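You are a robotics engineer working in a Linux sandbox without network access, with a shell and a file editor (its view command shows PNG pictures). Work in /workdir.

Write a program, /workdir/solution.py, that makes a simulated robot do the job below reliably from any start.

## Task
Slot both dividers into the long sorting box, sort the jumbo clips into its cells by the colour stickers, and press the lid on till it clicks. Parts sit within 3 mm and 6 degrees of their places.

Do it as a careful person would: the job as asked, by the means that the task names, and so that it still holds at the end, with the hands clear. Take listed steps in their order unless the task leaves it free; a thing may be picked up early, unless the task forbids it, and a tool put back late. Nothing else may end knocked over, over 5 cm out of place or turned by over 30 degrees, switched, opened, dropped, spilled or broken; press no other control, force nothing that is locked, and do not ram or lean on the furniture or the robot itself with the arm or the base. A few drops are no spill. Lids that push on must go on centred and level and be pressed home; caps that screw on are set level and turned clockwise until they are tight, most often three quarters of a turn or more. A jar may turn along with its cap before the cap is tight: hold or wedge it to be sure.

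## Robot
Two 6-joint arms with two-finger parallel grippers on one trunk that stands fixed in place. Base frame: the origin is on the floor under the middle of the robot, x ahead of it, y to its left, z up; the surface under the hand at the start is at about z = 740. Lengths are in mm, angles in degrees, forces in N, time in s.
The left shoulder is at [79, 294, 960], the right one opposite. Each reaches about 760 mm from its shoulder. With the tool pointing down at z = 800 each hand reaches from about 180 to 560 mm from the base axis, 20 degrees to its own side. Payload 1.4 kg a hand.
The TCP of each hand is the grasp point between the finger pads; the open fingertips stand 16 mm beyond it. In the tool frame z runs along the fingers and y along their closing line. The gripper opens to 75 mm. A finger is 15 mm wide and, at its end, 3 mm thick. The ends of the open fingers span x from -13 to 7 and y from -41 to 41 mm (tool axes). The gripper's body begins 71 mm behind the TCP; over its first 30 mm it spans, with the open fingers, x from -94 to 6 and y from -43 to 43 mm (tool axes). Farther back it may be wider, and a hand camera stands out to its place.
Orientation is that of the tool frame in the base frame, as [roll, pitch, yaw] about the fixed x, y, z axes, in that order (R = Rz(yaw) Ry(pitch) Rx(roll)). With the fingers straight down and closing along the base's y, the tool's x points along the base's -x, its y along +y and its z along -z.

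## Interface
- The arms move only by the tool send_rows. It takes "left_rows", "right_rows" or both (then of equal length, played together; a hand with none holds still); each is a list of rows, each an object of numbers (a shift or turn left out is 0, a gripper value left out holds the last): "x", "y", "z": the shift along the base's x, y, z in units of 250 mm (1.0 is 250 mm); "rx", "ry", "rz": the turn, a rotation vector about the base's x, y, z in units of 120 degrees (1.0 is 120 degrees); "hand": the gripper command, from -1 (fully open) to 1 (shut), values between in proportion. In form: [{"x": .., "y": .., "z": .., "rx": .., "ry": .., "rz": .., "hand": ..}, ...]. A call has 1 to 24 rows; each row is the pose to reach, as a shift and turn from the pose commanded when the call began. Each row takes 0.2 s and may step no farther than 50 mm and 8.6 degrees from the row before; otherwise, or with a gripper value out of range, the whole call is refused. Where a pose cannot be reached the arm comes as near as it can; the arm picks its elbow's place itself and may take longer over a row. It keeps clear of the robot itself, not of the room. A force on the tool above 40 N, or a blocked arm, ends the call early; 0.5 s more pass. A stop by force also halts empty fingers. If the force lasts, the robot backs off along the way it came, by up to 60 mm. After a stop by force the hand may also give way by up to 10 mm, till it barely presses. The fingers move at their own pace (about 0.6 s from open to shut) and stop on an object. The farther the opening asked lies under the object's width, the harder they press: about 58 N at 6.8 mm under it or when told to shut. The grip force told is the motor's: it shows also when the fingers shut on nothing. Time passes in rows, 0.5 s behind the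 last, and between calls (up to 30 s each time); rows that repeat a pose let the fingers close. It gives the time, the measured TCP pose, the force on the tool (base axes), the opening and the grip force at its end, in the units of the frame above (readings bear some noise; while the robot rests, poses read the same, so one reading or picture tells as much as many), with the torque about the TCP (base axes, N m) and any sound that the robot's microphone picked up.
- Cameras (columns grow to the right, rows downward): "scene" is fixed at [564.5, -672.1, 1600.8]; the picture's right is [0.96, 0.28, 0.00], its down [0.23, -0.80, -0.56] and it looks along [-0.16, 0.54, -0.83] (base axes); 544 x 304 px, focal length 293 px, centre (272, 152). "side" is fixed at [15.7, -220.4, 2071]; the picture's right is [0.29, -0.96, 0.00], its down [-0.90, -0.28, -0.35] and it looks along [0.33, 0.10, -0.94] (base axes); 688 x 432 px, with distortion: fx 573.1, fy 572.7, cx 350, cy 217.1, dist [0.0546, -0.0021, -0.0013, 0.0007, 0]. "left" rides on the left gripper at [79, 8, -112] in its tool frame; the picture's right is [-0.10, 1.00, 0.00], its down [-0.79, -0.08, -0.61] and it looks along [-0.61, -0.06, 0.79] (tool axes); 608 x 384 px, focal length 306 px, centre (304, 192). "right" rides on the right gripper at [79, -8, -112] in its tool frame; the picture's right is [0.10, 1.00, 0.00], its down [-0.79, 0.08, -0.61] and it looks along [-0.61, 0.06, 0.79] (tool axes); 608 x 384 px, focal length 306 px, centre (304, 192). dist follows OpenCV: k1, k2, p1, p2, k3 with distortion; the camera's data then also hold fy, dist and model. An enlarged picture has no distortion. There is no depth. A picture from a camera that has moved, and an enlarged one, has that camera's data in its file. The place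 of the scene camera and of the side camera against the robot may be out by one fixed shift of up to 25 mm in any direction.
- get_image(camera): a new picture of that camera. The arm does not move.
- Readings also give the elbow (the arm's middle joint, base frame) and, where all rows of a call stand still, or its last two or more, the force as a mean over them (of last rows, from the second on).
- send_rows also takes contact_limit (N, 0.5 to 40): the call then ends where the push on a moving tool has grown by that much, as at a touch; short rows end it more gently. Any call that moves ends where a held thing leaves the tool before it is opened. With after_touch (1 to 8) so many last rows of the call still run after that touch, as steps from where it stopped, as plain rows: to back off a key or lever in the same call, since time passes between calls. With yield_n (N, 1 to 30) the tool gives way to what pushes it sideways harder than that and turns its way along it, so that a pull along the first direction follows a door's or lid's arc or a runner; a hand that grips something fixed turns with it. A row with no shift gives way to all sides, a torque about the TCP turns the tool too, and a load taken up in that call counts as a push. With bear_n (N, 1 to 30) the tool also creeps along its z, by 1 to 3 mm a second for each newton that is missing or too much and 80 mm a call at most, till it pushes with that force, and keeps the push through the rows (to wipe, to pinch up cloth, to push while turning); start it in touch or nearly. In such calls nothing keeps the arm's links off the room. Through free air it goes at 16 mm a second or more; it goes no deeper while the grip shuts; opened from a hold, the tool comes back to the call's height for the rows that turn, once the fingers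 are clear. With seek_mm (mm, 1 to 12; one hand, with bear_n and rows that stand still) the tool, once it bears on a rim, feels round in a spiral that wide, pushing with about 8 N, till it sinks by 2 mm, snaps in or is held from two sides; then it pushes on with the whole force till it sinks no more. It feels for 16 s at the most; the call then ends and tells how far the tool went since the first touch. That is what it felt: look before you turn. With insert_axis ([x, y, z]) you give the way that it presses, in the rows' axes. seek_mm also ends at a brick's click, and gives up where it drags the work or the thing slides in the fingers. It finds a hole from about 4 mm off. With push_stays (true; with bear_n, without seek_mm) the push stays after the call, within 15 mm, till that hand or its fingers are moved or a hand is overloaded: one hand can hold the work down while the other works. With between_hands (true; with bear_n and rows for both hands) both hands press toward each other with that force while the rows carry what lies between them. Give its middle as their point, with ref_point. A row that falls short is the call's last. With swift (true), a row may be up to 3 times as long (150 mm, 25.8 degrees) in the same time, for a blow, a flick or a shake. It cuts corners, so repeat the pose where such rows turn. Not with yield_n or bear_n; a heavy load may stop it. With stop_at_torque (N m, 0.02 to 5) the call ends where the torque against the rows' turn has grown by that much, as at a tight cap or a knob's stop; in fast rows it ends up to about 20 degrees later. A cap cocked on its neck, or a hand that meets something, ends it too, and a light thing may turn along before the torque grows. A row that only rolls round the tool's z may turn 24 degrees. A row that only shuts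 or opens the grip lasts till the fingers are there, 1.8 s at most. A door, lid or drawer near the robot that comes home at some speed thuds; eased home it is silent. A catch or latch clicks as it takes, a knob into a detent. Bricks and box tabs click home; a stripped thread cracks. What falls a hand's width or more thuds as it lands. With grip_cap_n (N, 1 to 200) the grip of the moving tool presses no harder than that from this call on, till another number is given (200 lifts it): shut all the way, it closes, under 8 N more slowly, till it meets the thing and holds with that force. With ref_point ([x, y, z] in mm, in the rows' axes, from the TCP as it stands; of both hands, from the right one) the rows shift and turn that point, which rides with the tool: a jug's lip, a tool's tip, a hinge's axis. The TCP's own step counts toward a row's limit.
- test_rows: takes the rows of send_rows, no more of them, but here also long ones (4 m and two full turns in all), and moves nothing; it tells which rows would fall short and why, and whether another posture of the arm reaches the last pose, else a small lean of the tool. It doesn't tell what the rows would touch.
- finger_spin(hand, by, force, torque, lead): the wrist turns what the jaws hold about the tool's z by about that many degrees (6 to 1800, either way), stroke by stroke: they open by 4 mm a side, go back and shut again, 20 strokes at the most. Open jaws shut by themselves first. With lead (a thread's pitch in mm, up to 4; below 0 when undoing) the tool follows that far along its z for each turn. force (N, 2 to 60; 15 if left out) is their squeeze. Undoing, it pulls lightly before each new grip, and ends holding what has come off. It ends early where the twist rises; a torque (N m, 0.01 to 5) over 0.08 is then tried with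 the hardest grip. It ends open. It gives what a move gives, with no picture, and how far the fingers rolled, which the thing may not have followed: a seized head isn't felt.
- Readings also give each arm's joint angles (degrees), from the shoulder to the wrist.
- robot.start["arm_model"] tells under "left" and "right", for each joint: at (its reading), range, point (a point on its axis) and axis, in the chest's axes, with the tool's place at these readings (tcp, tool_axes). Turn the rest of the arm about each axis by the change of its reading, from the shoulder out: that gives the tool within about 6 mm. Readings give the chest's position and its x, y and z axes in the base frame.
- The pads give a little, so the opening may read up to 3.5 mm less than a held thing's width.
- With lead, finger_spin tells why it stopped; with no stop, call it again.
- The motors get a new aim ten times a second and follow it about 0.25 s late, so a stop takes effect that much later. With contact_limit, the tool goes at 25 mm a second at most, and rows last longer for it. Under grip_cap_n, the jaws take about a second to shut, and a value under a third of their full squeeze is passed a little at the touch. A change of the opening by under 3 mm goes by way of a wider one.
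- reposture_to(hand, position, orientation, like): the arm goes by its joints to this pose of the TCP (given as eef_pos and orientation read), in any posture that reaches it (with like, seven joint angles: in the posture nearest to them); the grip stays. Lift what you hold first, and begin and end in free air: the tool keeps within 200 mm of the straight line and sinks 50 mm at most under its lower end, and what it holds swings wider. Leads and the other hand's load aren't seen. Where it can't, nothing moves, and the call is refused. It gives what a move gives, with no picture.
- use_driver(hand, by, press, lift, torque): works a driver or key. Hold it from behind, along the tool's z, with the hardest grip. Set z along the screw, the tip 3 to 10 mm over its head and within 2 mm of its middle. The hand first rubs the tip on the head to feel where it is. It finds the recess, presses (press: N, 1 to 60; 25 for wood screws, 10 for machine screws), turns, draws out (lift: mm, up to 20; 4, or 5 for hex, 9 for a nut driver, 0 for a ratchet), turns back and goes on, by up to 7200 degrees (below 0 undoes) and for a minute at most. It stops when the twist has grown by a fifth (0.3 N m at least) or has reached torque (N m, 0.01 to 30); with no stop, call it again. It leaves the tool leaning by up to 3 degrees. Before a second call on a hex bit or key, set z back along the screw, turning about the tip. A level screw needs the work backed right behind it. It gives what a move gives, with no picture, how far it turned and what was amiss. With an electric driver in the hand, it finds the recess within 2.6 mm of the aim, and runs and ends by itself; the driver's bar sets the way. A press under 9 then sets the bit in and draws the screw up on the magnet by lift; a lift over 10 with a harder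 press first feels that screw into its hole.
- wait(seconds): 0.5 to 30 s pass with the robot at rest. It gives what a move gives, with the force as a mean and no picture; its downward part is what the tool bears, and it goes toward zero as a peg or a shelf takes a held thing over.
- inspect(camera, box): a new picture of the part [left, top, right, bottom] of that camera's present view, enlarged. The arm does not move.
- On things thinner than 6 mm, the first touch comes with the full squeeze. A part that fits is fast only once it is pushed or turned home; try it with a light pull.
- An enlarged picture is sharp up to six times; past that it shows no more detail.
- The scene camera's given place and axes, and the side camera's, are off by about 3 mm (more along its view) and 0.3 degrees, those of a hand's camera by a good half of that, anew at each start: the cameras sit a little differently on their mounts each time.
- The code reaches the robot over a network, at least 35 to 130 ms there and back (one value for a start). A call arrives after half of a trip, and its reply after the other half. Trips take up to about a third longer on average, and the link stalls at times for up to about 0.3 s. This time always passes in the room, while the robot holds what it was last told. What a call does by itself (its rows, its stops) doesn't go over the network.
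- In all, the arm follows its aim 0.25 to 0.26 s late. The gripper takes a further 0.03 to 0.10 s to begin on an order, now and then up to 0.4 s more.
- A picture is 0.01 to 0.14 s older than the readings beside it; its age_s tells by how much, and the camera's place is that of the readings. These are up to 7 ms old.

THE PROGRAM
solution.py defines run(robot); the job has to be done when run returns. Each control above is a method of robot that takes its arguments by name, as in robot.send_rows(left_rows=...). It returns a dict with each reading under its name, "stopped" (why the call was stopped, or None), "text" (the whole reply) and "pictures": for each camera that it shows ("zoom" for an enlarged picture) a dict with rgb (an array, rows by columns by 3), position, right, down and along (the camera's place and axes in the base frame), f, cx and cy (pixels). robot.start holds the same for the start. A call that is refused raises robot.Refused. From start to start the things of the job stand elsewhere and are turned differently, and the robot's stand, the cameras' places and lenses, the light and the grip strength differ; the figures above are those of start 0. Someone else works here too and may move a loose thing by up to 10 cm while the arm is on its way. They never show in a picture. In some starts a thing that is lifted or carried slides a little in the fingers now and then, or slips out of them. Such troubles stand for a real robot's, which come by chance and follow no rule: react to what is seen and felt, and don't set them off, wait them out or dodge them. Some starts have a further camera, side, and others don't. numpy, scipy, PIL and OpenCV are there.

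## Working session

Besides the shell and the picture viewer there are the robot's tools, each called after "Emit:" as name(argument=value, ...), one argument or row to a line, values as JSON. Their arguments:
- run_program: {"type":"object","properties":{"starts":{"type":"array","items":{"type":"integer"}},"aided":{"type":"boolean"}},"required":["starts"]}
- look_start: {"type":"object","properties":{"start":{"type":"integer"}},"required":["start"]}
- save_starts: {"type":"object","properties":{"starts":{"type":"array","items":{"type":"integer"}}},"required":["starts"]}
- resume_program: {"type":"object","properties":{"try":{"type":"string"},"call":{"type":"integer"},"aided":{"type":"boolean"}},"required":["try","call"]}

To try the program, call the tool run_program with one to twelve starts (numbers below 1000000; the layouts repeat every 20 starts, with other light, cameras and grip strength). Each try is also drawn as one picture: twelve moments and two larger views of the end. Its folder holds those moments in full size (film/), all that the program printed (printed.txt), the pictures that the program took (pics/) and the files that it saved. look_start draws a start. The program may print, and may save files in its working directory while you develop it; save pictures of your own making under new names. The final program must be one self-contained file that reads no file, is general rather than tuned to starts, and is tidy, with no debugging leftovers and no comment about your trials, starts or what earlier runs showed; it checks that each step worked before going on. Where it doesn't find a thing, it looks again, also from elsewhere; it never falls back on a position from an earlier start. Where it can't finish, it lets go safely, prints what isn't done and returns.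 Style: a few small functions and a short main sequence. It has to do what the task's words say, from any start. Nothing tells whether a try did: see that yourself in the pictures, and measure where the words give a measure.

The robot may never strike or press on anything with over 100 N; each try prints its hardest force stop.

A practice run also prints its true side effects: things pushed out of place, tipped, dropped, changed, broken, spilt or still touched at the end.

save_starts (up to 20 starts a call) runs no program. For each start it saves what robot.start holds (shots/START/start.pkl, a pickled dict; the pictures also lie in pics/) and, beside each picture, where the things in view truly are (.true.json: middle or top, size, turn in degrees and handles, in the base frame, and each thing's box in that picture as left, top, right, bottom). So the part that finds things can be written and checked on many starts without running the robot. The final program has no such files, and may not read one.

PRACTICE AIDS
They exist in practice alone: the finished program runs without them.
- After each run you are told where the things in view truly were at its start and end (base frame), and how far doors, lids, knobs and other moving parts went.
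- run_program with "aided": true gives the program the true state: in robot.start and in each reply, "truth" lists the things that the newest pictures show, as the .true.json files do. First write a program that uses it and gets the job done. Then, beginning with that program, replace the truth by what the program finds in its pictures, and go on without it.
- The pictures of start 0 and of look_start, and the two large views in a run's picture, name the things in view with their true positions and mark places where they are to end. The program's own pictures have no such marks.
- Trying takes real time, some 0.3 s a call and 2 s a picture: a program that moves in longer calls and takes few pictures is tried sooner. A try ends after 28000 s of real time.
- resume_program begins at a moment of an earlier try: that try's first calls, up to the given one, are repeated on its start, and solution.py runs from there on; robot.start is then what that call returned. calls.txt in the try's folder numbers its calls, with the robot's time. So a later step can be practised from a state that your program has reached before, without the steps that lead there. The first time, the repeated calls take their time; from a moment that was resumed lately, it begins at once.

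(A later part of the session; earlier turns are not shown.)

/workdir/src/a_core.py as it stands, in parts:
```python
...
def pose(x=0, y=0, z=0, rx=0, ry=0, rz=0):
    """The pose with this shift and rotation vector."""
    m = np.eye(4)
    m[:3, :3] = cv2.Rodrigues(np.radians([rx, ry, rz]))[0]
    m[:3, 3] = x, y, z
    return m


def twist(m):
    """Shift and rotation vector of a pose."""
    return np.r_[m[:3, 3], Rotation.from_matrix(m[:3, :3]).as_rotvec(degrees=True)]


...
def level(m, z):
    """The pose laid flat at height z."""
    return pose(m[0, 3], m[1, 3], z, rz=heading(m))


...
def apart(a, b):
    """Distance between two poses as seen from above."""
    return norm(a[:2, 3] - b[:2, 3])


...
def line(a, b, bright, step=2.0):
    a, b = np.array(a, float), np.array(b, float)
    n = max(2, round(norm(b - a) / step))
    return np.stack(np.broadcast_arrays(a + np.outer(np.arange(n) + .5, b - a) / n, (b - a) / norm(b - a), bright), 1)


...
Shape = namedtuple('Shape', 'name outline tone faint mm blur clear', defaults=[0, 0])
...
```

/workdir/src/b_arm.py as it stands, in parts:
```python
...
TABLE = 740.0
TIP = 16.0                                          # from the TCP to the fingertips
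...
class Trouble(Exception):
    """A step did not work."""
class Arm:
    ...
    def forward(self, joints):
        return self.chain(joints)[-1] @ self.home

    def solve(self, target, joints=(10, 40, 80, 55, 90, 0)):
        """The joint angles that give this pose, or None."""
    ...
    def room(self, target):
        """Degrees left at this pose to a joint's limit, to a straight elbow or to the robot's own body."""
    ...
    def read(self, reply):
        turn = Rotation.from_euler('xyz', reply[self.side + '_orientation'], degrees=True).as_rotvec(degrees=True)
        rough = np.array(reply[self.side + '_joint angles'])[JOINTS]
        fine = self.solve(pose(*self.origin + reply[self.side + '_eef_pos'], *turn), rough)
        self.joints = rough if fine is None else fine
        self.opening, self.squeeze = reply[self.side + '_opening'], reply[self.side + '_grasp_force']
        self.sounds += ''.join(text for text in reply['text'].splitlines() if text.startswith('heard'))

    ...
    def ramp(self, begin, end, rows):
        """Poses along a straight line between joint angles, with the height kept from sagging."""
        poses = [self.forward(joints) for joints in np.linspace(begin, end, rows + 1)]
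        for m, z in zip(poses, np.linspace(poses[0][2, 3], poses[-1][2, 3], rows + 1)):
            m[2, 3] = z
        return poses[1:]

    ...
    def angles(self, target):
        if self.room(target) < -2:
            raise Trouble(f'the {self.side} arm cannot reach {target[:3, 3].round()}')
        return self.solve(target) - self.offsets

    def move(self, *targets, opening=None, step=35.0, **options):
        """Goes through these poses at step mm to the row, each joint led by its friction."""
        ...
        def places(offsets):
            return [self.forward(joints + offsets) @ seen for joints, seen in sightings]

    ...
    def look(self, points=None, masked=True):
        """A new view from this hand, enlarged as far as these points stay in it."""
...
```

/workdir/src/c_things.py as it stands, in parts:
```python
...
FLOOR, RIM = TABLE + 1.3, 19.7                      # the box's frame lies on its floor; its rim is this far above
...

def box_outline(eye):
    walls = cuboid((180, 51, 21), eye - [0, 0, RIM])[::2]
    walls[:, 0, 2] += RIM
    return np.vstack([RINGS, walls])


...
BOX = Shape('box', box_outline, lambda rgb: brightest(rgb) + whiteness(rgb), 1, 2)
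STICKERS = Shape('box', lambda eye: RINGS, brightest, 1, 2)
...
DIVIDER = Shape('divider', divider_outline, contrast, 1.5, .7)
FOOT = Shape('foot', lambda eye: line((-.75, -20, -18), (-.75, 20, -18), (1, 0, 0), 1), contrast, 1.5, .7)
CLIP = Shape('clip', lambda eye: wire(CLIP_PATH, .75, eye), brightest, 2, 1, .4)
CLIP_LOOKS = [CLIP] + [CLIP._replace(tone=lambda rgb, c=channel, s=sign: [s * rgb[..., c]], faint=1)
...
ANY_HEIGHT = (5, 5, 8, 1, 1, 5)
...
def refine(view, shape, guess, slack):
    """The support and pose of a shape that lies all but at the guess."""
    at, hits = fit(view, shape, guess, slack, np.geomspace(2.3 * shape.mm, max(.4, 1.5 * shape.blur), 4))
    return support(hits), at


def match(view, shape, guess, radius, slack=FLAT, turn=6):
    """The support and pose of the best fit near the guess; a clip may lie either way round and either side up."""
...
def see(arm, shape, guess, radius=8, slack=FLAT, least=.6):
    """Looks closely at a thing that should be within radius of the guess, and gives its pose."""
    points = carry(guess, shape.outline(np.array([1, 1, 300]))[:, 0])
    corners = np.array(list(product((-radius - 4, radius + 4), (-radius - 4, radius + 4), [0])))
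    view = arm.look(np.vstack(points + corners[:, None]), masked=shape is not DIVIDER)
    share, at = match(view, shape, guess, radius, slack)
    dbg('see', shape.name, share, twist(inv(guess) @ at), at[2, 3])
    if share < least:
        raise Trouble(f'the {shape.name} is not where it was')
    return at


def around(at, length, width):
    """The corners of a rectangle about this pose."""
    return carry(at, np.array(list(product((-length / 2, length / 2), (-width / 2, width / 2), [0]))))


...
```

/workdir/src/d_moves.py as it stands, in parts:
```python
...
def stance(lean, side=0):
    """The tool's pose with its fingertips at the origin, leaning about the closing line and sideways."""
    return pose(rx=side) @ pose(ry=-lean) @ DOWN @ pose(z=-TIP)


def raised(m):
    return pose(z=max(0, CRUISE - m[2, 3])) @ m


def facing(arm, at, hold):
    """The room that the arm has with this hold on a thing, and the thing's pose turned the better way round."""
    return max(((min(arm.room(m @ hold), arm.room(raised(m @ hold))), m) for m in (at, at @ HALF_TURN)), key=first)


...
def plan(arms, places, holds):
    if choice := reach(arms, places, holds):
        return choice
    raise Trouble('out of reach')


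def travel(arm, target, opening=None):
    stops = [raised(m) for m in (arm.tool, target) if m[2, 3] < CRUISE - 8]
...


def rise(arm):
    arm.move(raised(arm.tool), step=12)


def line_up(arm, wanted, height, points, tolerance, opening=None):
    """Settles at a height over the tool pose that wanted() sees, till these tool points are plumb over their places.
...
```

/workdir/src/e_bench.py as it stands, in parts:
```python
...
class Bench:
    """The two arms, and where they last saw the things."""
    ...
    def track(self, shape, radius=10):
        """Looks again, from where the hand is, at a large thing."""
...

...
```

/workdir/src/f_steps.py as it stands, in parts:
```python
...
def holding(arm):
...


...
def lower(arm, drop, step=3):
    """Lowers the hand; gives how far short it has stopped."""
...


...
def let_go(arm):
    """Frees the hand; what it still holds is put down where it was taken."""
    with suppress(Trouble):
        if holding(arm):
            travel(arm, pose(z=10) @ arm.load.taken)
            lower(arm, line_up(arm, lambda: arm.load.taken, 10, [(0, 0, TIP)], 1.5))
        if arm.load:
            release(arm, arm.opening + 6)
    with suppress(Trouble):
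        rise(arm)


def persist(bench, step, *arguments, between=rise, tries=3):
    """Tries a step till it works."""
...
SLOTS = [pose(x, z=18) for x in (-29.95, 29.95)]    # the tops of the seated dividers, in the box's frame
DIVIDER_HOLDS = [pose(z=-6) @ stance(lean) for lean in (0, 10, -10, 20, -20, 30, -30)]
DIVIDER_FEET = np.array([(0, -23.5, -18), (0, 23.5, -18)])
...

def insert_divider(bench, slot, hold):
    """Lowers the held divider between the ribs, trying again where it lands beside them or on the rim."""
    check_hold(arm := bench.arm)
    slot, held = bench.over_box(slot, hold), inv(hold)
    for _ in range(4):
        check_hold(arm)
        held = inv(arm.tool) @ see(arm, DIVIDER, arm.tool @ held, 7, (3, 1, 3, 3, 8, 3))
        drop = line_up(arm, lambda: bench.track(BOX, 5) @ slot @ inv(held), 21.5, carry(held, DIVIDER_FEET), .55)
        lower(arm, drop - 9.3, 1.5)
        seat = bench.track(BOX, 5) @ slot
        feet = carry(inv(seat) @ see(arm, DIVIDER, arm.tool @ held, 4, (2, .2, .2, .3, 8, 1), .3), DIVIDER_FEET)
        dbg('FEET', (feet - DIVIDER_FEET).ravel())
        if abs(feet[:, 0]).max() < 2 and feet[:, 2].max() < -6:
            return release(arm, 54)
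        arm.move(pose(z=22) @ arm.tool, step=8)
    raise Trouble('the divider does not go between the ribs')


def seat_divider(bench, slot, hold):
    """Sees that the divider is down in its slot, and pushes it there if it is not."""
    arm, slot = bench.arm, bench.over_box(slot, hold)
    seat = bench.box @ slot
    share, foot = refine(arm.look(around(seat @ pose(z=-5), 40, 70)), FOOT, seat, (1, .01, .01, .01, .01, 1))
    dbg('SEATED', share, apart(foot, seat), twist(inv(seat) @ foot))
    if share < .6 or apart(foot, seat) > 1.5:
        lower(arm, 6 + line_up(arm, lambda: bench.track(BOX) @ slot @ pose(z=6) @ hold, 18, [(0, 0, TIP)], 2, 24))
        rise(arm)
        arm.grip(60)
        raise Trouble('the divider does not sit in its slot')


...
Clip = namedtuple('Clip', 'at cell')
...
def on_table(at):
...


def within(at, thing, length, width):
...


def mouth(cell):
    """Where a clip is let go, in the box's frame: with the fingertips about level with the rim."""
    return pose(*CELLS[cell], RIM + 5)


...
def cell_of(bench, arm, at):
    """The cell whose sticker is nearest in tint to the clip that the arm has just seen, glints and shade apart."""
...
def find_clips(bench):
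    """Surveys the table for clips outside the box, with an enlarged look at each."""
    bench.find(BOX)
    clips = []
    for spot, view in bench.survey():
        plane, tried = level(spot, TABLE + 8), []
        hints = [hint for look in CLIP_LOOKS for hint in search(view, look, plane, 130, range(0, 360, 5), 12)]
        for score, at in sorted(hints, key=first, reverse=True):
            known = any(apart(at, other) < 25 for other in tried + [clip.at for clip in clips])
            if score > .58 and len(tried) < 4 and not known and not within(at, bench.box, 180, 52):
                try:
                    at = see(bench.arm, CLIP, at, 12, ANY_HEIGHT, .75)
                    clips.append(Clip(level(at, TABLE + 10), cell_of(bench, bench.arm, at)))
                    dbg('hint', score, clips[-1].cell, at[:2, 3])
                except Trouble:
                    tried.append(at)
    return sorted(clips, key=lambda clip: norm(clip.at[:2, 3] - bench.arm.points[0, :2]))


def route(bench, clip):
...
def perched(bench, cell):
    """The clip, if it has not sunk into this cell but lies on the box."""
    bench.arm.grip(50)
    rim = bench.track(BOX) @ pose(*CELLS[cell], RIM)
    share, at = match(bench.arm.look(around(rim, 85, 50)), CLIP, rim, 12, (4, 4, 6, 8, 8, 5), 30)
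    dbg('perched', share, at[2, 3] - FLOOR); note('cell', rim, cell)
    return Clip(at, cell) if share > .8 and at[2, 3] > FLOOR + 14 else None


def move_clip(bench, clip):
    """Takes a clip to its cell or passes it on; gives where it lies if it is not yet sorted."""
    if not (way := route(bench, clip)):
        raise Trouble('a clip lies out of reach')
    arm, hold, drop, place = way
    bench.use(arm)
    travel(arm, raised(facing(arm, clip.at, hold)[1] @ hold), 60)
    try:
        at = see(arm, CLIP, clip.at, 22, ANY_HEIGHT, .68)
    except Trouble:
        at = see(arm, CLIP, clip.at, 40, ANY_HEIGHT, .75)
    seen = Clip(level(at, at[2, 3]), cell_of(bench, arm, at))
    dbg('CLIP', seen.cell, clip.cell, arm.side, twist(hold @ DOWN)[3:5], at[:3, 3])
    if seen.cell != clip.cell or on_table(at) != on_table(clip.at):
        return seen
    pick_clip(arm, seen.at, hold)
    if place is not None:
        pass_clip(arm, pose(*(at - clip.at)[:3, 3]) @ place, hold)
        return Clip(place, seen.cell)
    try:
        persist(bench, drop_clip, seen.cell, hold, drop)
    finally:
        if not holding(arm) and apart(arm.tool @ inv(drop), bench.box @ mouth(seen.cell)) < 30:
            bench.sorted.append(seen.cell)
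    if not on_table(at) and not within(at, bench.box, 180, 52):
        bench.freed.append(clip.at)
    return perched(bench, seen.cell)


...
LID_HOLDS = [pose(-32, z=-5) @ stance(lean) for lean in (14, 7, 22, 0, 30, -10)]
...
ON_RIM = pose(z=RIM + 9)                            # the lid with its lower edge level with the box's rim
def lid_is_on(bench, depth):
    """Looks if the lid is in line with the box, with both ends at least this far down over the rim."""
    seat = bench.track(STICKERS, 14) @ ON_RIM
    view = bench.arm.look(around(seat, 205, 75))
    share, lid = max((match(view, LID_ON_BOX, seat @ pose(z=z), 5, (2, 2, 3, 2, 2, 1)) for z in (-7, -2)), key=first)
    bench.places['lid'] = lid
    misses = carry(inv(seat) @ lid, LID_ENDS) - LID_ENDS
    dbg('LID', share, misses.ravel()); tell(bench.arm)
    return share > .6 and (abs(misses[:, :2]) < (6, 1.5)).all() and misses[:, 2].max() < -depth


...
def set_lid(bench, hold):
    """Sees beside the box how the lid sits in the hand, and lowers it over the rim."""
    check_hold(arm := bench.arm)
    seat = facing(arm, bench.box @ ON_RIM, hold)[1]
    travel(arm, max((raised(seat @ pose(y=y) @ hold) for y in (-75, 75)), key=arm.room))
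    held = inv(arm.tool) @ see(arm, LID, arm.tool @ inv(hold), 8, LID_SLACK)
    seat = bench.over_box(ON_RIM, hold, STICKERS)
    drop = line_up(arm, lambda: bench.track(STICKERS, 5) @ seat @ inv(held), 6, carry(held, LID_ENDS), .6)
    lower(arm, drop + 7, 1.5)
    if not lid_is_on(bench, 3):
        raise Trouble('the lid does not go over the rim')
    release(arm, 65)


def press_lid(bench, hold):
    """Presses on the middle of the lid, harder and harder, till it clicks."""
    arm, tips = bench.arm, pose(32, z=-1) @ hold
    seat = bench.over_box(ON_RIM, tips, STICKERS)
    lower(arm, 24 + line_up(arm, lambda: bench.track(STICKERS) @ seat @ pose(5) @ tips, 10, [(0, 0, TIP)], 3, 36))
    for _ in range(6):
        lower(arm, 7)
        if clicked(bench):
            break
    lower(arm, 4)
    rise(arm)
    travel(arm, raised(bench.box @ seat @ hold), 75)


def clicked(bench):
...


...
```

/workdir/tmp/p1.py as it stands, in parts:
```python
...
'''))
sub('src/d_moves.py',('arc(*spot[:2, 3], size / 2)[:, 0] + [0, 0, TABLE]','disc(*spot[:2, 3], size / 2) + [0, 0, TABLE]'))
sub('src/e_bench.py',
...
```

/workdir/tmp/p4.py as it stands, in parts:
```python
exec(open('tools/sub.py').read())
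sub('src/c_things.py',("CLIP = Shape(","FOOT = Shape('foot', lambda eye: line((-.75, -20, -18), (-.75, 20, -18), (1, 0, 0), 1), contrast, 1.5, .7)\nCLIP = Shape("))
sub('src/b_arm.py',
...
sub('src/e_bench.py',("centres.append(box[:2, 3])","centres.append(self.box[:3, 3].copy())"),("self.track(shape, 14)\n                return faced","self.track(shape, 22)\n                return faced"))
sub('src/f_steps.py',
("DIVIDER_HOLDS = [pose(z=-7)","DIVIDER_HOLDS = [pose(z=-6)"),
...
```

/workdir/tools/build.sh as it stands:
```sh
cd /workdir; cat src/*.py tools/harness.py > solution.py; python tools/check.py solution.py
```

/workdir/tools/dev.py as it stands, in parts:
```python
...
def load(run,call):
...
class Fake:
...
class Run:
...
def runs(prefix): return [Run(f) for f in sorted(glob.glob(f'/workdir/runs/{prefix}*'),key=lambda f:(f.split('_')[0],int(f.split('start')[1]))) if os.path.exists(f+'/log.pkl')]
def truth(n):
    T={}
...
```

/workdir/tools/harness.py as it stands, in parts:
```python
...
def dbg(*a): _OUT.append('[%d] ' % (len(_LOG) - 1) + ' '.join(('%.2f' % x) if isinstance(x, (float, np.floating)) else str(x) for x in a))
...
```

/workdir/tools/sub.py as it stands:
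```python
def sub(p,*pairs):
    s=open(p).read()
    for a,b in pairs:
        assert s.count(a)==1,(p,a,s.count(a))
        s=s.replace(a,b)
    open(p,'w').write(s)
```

```bash
cd /workdir && for s in 015_start100 015_start103 015_start108; do grep -B3 "left the tool" runs/$s/dbg.txt | cut -c1-110; done; python tools/hist.py 015_start104 "box lid" 5 | tail -5;  python tools/hist.py 019_start146 "sorting mat" 5 | tail -5; python tools/hist.py 020_start178 "sorting box" 2 | tail -5; sed -n '/^\[455\]/,/^\[470\]/p' runs/020_start178/dbg.txt | cut -c1-130
```

```text
[400] see box 0.67 [ 0.38 -1.83  1.3  -0.03 -0.07 -0.15] 742.60
[401] see clip 0.72 [-1.67 -0.41  1.01  0.46  0.14 -0.58] 795.37
[402] see box 0.64 [ 0.08 -0.1   1.48 -0.03 -0.22 -0.01] 742.78
[403] STOPPED stopped in row 1 (left hand): the held thing left the tool; the commanded pose is now the measur
[403] TROUBLE drop_clip the left arm was stopped: stopped in row 1 (left hand): the held thing left the tool; 
[267] miss [-0.17 -0.63  9.21]
[268] short 5.33
[269] took 9.30 22.60
[270] STOPPED stopped in row 3 (right hand): the held thing left the tool; the commanded pose is now the measu
[270] TROUBLE the right arm was stopped: stopped in row 3 (right hand): the held thing left the tool; the comm
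[146] miss [-0.16  1.19 12.49]
[147] short 4.65
[148] took 9.30 26.50
[149] STOPPED stopped in row 3 (right hand): the held thing left the tool; the commanded pose is now the measu
[149] TROUBLE the right arm was stopped: stopped in row 3 (right hand): the held thing left the tool; the comm
681 [([427.0, -104.0, 773.0], -26.0, 0)]
687 [([426.0, -102.0, 763.0], -26.0, 0)]
701 [([425.0, -102.0, 792.0], -26.0, 0)]
706 [([427.0, -105.0, 774.0], -26.0, 0)]
714 [([424.0, -103.0, 761.0], -26.0, 0)]
0 [([503.0, 49.0, 745.0], -95.0, 0)]
241 [([531.0, -5.0, 745.0], -93.0, 0)]
201 [([503.0, -146.0, 750.0], -71.0, 0)]
257 [([501.0, -148.0, 750.0], -72.0, 0)]
335 [([497.0, -149.0, 750.0], -74.0, 0)]
423 [([494.0, -149.0, 750.0], -72.0, 0)]
463 [([482.0, -130.0, 750.0], -71.0, 0)]
[455] see lid 0.98 [-1.41  1.49  1.61 -0.09 -0.55  0.34] 748.82
[457] see lid 0.97 [ 0.62  0.93 -0.31 -0.08 -0.01 -0.12] 748.52
[457] miss [ 1.64  1.25 12.27]
[459] see lid 0.98 [ 0.23 -0.14  0.34  0.06 -0.01 -0.11] 748.87
[459] miss [ 1.05 -0.51 13.7 ]
[461] took 54.60 16.30
[465] see lid 0.96 [ 1.04 -0.07  1.24 -0.06 -0.32 -0.18] 795.88
[467] see box 0.71 [-24.43  -6.6    0.93  -0.23   0.36   0.97] 742.23
[468] see box 0.73 [-0.1  -0.    0.81 -0.27  0.4   0.01] 742.11
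[470] see box 0.73 [ 0.26  0.8   0.73 -0.09  0.35  0.03] 742.03
```

```bash
cd /workdir && python - <<'E'
exec(open('tools/dev.py').read())
r=Run('020_start178')
for i in range(449,468):
    c,a,rep=r.log[i]; T=rep.get('truth'); T=T['things'] if isinstance(T,dict) else T
    if c=='send_rows': print(i,rep.get('right_eef_pos'),rep.get('right_orientation'),rep.get('right_opening'),[(t['name'][-7:],t['centre'],t['yaw']) for t in T or [] if 'long' in t['name']])
r=Run('019_start146')
for i in range(228,243):
    c,a,rep=r.log[i]; T=rep.get('truth'); T=T['things'] if isinstance(T,dict) else T
    if c=='send_rows': print(i,list(a)[0],rep.get('right_eef_pos'),rep.get('left_eef_pos'),[(t['name'][-7:],t['centre'],t['yaw']) for t in T or [] if 'sorting' in t['name']])
E
```

```text
450 [206.4, -265.1, 979.9] [-172.7, -1.2, -154.5] 50.1 [('ing box', [494.0, -149.0, 750.0], -72.0), ('box lid', [518.0, -396.0, 744.0], -83.0)]
452 [428.2, -369.3, 946.8] [177.5, 9.3, 165.4] 50.1 [('ing box', [494.0, -149.0, 750.0], -72.0), ('box lid', [518.0, -396.0, 744.0], -83.0)]
454 [515.9, -361.3, 805.7] [-178.8, 11.2, 95.1] 75.2 [('ing box', [494.0, -149.0, 750.0], -72.0), ('box lid', [518.0, -396.0, 744.0], -83.0)]
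456 [514.3, -358.8, 768.7] [-178.2, 11.6, 95.6] 68.8 [('ing box', [494.0, -149.0, 750.0], -72.0), ('box lid', [518.0, -396.0, 744.0], -83.0)]
458 [516.0, -359.4, 770.4] [-178.6, 11.7, 95.2] 68.8 [('ing box', [494.0, -149.0, 750.0], -72.0), ('box lid', [518.0, -396.0, 744.0], -83.0)]
460 [515.8, -359.5, 755.9] [-178.4, 11.7, 95.3] 68.8 [('ing box', [494.0, -149.0, 750.0], -72.0), ('box lid', [518.0, -396.0, 744.0], -83.0)]
461 [515.6, -360.0, 755.7] [-178.5, 11.7, 95.3] 54.6 [('ing box', [494.0, -149.0, 750.0], -72.0), ('box lid', [518.0, -396.0, 744.0], -83.0)]
462 [515.2, -361.0, 803.1] [-178.2, 11.6, 95.4] 54.6 [('ing box', [494.0, -149.0, 750.0], -72.0), ('box lid', [517.0, -396.0, 791.0], -83.0)]
463 [435.2, -260.3, 802.8] [172.4, 4.9, -126.3] 54.6 [('ing box', [482.0, -130.0, 750.0], -71.0), ('box lid', [455.0, -230.0, 785.0], 57.0)]
464 [432.4, -211.4, 803.3] [177.2, 16.4, -75.5] 54.6 [('ing box', [482.0, -130.0, 750.0], -71.0), ('box lid', [424.0, -174.0, 792.0], 108.0)]
466 [501.3, -190.2, 803.7] [176.7, 16.3, -75.7] 54.6 [('ing box', [482.0, -130.0, 750.0], -71.0), ('box lid', [493.0, -151.0, 792.0], 108.0)]
228 right_rows [420.1, 102.4, 804.2] [245.9, 481.4, 957.8] [('ing box', [432.0, 103.0, 783.0], -99.0), ('ing mat', [503.0, 49.0, 745.0], -95.0), ('g chart', [767.0, -156.0, 873.0], -90.0)]
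229 right_rows [464.7, 86.1, 796.2] [245.9, 481.4, 957.8] [('ing box', [476.0, 92.0, 775.0], -90.0), ('ing mat', [503.0, 49.0, 745.0], -95.0), ('g chart', [767.0, -156.0, 873.0], -90.0)]
232 right_rows [462.6, 86.0, 801.8] [245.9, 481.3, 957.9] [('ing box', [475.0, 90.0, 780.0], -90.0), ('ing mat', [503.0, 49.0, 745.0], -95.0), ('g chart', [767.0, -156.0, 873.0], -90.0)]
233 right_rows [541.7, -8.3, 789.2] [245.9, 481.4, 957.9] [('ing box', [553.0, -7.0, 768.0], -104.0), ('ing mat', [503.0, 49.0, 745.0], -95.0), ('g chart', [767.0, -156.0, 873.0], -90.0)]
236 right_rows [536.0, -10.1, 797.7] [245.8, 481.5, 957.9] [('ing box', [548.0, -11.0, 776.0], -105.0), ('ing mat', [503.0, 49.0, 745.0], -95.0), ('g chart', [767.0, -156.0, 873.0], -90.0)]
237 right_rows [508.8, 68.4, 799.2] [245.8, 481.6, 957.9] [('ing box', [524.0, 74.0, 781.0], -82.0), ('ing mat', [503.0, 49.0, 745.0], -95.0), ('g chart', [767.0, -156.0, 873.0], -90.0)]
240 right_rows [504.9, 68.9, 798.1] [245.8, 481.5, 957.9] [('ing box', [519.0, 76.0, 779.0], -82.0), ('ing mat', [503.0, 49.0, 745.0], -95.0), ('g chart', [767.0, -156.0, 873.0], -90.0)]
241 right_rows [581.3, -4.4, 800.1] [245.8, 481.5, 957.9] [('ing box', [595.0, 1.0, 784.0], -102.0), ('ing mat', [531.0, -5.0, 745.0], -93.0), ('g chart', [767.0, -156.0, 873.0], -90.0)]
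```

```bash
cd /workdir && python - <<'E'
exec(open('tools/sub.py').read())
sub('src/c_things.py',
("""FOOT = Shape('foot', lambda eye: line((-.75, -20, -18), (-.75, 20, -18), (1, 0, 0), 1), contrast, 1.5, .7)
""","""SEATED = Shape('seated divider', lambda eye: SEATED_EDGES, contrast, 1.5, .7)
"""),
("""

def box_outline(eye):""","""SEATED_EDGES = np.vstack([line((x, -20, z), (x, 20, z), (1, 0, 0), 1) for x, z in ((-.75, -18), (.5, 0))])


def box_outline(eye):"""),
("view = arm.look(np.vstack(points + corners[:, None]), masked=shape is not DIVIDER)\n    share, at = match(view, shape","share, at = match(arm.look(np.vstack(points + corners[:, None])), shape"))
sub('src/d_moves.py',
("""def rise(arm):""",'''def swing(arm, target):
    """Goes to the target in a high arc, as the far end of a long load dips while the wrist turns."""
    rise(arm)
    arm.move(pose(z=55) @ arm.forward((arm.joints + arm.angles(target)) / 2 + arm.offsets), target)


def rise(arm):'''))
sub('src/f_steps.py',
("""            travel(arm, pose(z=10) @ arm.load.taken)
""","""            swing(arm, raised(arm.load.taken))
            travel(arm, pose(z=10) @ arm.load.taken)
"""),
("pose(z=-6) @ stance(lean) for","pose(z=-5) @ stance(lean) for"),
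('''def insert_divider(bench, slot, hold):''','''def divider_in_hand(arm, held, play):
    """Sees how the divider sits in the hand; the fingers centre it, and play is how far it may have slid up them."""
    guess = arm.tool @ held
    view = arm.look(around(guess @ pose(z=-9), 40, 70), masked=False)
    share, at = max((refine(view, DIVIDER, guess @ pose(x, z=z * play), (3, .15, play, .5, 8, 1))
                     for x, z in product((0, -2, 2, -4, 4), (0, .7, -.7, 1.6))), key=first)
    dbg('see divider', share, twist(inv(guess) @ at), at[2, 3])
    if share < .45:
        raise Trouble('the divider does not show between the fingers')
    return at


def insert_divider(bench, slot, hold):'''),
("see(arm, DIVIDER, arm.tool @ held, 7, (3, 1, 3, 3, 8, 3))","divider_in_hand(arm, held, 3)"),
("see(arm, DIVIDER, arm.tool @ held, 4, (2, .2, .2, .3, 8, 1), .3)","divider_in_hand(arm, held, .2)"),
("""    share, foot = refine(arm.look(around(seat @ pose(z=-5), 40, 70)), FOOT, seat, (1, .01, .01, .01, .01, 1))
    dbg('SEATED', share, apart(foot, seat), twist(inv(seat) @ foot))
    if share < .6 or apart(foot, seat) > 1.5:
        lower(arm, 6 + line_up(arm, lambda: bench.track(BOX) @ slot @ pose(z=6) @ hold""",
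"""    share, divider = refine(arm.look(around(seat @ pose(z=-5), 40, 70)), SEATED, seat, (1, .01, .01, .01, 2, 1))
    dbg('SEATED', share, apart(divider, seat), twist(inv(seat) @ divider))
    if share < .7 or apart(divider, seat) > 2:
        lower(arm, 6 + line_up(arm, lambda: bench.track(BOX) @ slot @ pose(z=5) @ hold"""),
("""                try:
                    at = see(bench.arm, CLIP, at, 12, ANY_HEIGHT, .75)
                    clips.append(Clip(level(at, TABLE + 10), cell_of(bench, bench.arm, at)))
                    dbg('hint', score, clips[-1].cell, at[:2, 3])
                except Trouble:
                    tried.append(at)
""","""                try:
                    at = see(bench.arm, CLIP, at, 12, ANY_HEIGHT, .75)
                    clips.append(Clip(level(at, TABLE + 10), cell_of(bench, bench.arm, at)))
                    dbg('hint', score, clips[-1].cell, at[:2, 3])
                except Trouble:
                    tried.append(at)
    clips = [clip for clip in clips if not within(clip.at, bench.box, 180, 52)]
"""),
("""    seen = Clip(level(at, at[2, 3]), cell_of(bench, arm, at))
""","""    if sunk(bench, at):
        return None
    seen = Clip(level(at, at[2, 3]), cell_of(bench, arm, at))
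"""),
('''def mouth(cell):''','''def sunk(bench, at):
    return within(at, bench.box, 180, 52) and at[2, 3] < FLOOR + 14


def mouth(cell):'''),
("if share > .8 and at[2, 3] > FLOOR + 14 else None","if share > .8 and not sunk(bench, at) else None"),
("""    bench.places['lid'] = lid
    misses""","""    if not bench.arm.load:
        bench.places['lid'] = lid
    misses"""),
("""    lower(arm, 24 + line_up(arm, lambda: bench.track(STICKERS) @ seat @ pose(5) @ tips, 10, [(0, 0, TIP)], 3, 36))
    for _ in range(6):
        lower(arm, 7)
        if clicked(bench):
            break
    lower(arm, 4)
    rise(arm)
""","""    drop = line_up(arm, lambda: bench.track(STICKERS) @ seat @ pose(5) @ tips, 10, [(0, 0, TIP)], 3, 36)
    with suppress(Trouble):
        for push in [drop + 14] + [7] * 8:
            lower(arm, push)
            if clicked(bench):
                break
    rise(arm)
"""))
E
sh tools/build.sh; sed -n 8,20p src/c_things.py; cat tmp/feas.py | head -40
```

```text
unused ['_sys']
RINGS = np.vstack([arc(x, y, 10.5) for x, y in CELLS])
CLIP_PATH = np.vstack([line((-11.3, 4.75, 0), (19.5, 4.75, 0), 0), arc(19.5, 0, 4.75, -90, 90, 14),
                       line((19.5, -4.75, 0), (-20.3, -4.75, 0), 0), arc(-20.3, -.83, 3.92, 90, 270, 14),
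                       line((-20.3, 3.1, 0), (8.3, 3.1, 0), 0), arc(8.3, 0, 3.1, -90, 90, 10),
                       line((8.3, -3.1, 0), (-9, -3.1, 0), 0)])
CLIP_FACE = np.vstack([CLIP_PATH[:, 0] + np.cross(CLIP_PATH[:, 1], (0, 0, side)) for side in (-.4, 0, .4)])
SEATED_EDGES = np.vstack([line((x, -20, z), (x, 20, z), (1, 0, 0), 1) for x, z in ((-.75, -18), (.5, 0))])


def box_outline(eye):
    walls = cuboid((180, 51, 21), eye - [0, 0, RIM])[::2]
    walls[:, 0, 2] += RIM
    return np.vstack([RINGS, walls])
exec(open('/workdir/tools/dev.py').read())
import time
for n in range(20):
    b=Bench(Fake(n)); T=truth(n); P=lambda t,z: pose(*t['centre'][:2],z,rz=t['yaw']); b.arm=b.arms[0]; t0=time.time()
    b.places['box']=P([t for t in T if 'sorting box' in t['name']][0],FLOOR); C=[P(t,750) for t in T if 'clip' in t['name']]
    def f(arm,hold): w=twist(hold@DOWN)[3:5].round(); return '%s%d%s'%(arm.side[0],-w[1],'/%d'%w[0] if w[0] else '')
    C.sort(key=lambda c:norm(c[:2,3]-b.arms[0].points[0,:2])); out=[]
    for c in C:
        s=set()
        for cell in (0,3,4):
            try: a,h,d,p=route(b,Clip(c,cell)); s.add(f(a,h)+('>'+f(*route(b,Clip(p,cell))[:2])+('' if route(b,Clip(p,cell)).place is None else '!!') if p is not None else ''))
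            except TypeError: s.add('NONE')
        b.freed+=[c]*('NONE' not in s); s-={'r20','r14','r28','l20','l14','l28','l7','r7'}
        if s-{'r20','r14','r28'}: out.append(','.join(sorted(s)))
    try: lid=f(*plan(b.arms,[P([t for t in T if 'lid' in t['name']][0],749),b.box@ON_RIM],LID_HOLDS))
    except Trouble: lid='NONE'
    k=P([t for t in T if 'block' in t['name']][0],754)
    try: dv=[f(*plan(b.arms,[k@pose(x,z=10) for x in (-25,25) if reach(b.arms,[k@pose(x)],DIVIDER_HOLDS)]+[b.box@s],DIVIDER_HOLDS)) for s in SLOTS]
    except Trouble: dv='NONE'
    print(n,'lid',lid,dv,' '.join(out),round(time.time()-t0))
```

```bash
cd /workdir && python - <<'E'
exec(open('tools/sub.py').read())
sub('src/f_steps.py',
("travel(arm, max((raised(seat @ pose(y=y) @ hold)","swing(arm, max((raised(seat @ pose(y=y) @ hold)"),
("""    try:
        persist(bench, drop_clip, seen.cell, hold, drop)
    finally:
        if not holding(arm) and apart(arm.tool @ inv(drop), bench.box @ mouth(seen.cell)) < 30:
            bench.sorted.append(seen.cell)
    if not on_table(at) and not within(at, bench.box, 180, 52):
        bench.freed.append(clip.at)
""","""    new = not within(at, bench.box, 180, 52)
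    try:
        persist(bench, drop_clip, seen.cell, hold, drop)
    finally:
        if new and not holding(arm) and apart(arm.tool @ inv(drop), bench.box @ mouth(seen.cell)) < 30:
            bench.sorted.append(seen.cell)
    if new and not on_table(at):
        bench.freed.append(clip.at)
"""))
E
sh tools/build.sh; python - <<'E'
exec(open('/workdir/tools/dev.py').read())
o=[]
for n in range(20):
    b=Bench(Fake(n)); T=truth(n); P=lambda t,z: pose(*t['centre'][:2],z,rz=t['yaw'])
    box=P([t for t in T if 'sorting box' in t['name']][0],FLOOR); lid=P([t for t in T if 'lid' in t['name']][0],749)
    arm,hold=plan(b.arms,[lid,box@ON_RIM],LID_HOLDS); a=raised(facing(arm,lid,hold)[1]@hold); seat=facing(arm,box@ON_RIM,hold)[1]
    t=max((raised(seat @ pose(y=y) @ hold) for y in (-75, 75)), key=arm.room)
    mid=pose(z=55)@arm.forward((arm.angles(a)+arm.angles(t))/2)
    path=arm.ramp(arm.angles(a),arm.solve(mid),10)+arm.ramp(arm.solve(mid),arm.angles(t),10)
    low=min(around(m@inv(hold)@pose(z=-9),184,55)[:,2].min() for m in path)
    o.append('%d:%.0f/%.0f'%(n,arm.room(mid),low))
print(*o)
o=[]
for r in runs('020'):
    for f in r.fits:
        if f[1]=='foot':
            v=r.view(f[0]); s,at=refine(v,SEATED,f[4],(1,.01,.01,.01,2,1)); o.append('%.2f/%.1f'%(s,apart(at,f[4])))
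print(*o)
E
```

```text
unused ['_sys']
0:19/786 1:16/786 2:28/786 3:25/786 4:15/786 5:18/786 6:11/786 7:25/786 8:24/786 9:23/786 10:17/786 11:20/786 12:25/786 13:22/786 14:18/786 15:13/786 16:21/786 17:22/786 18:16/786 19:22/786
0.99/0.1 0.97/0.8 0.97/0.2 0.96/0.2 0.81/1.0 0.95/0.5 0.95/0.0 0.97/0.0 0.49/0.1 0.97/0.1 0.99/0.2 0.97/0.4 0.99/0.0 0.97/0.1 0.97/0.0 0.95/0.8 0.96/0.1 1.00/0.1 0.96/0.0 0.97/0.0
```

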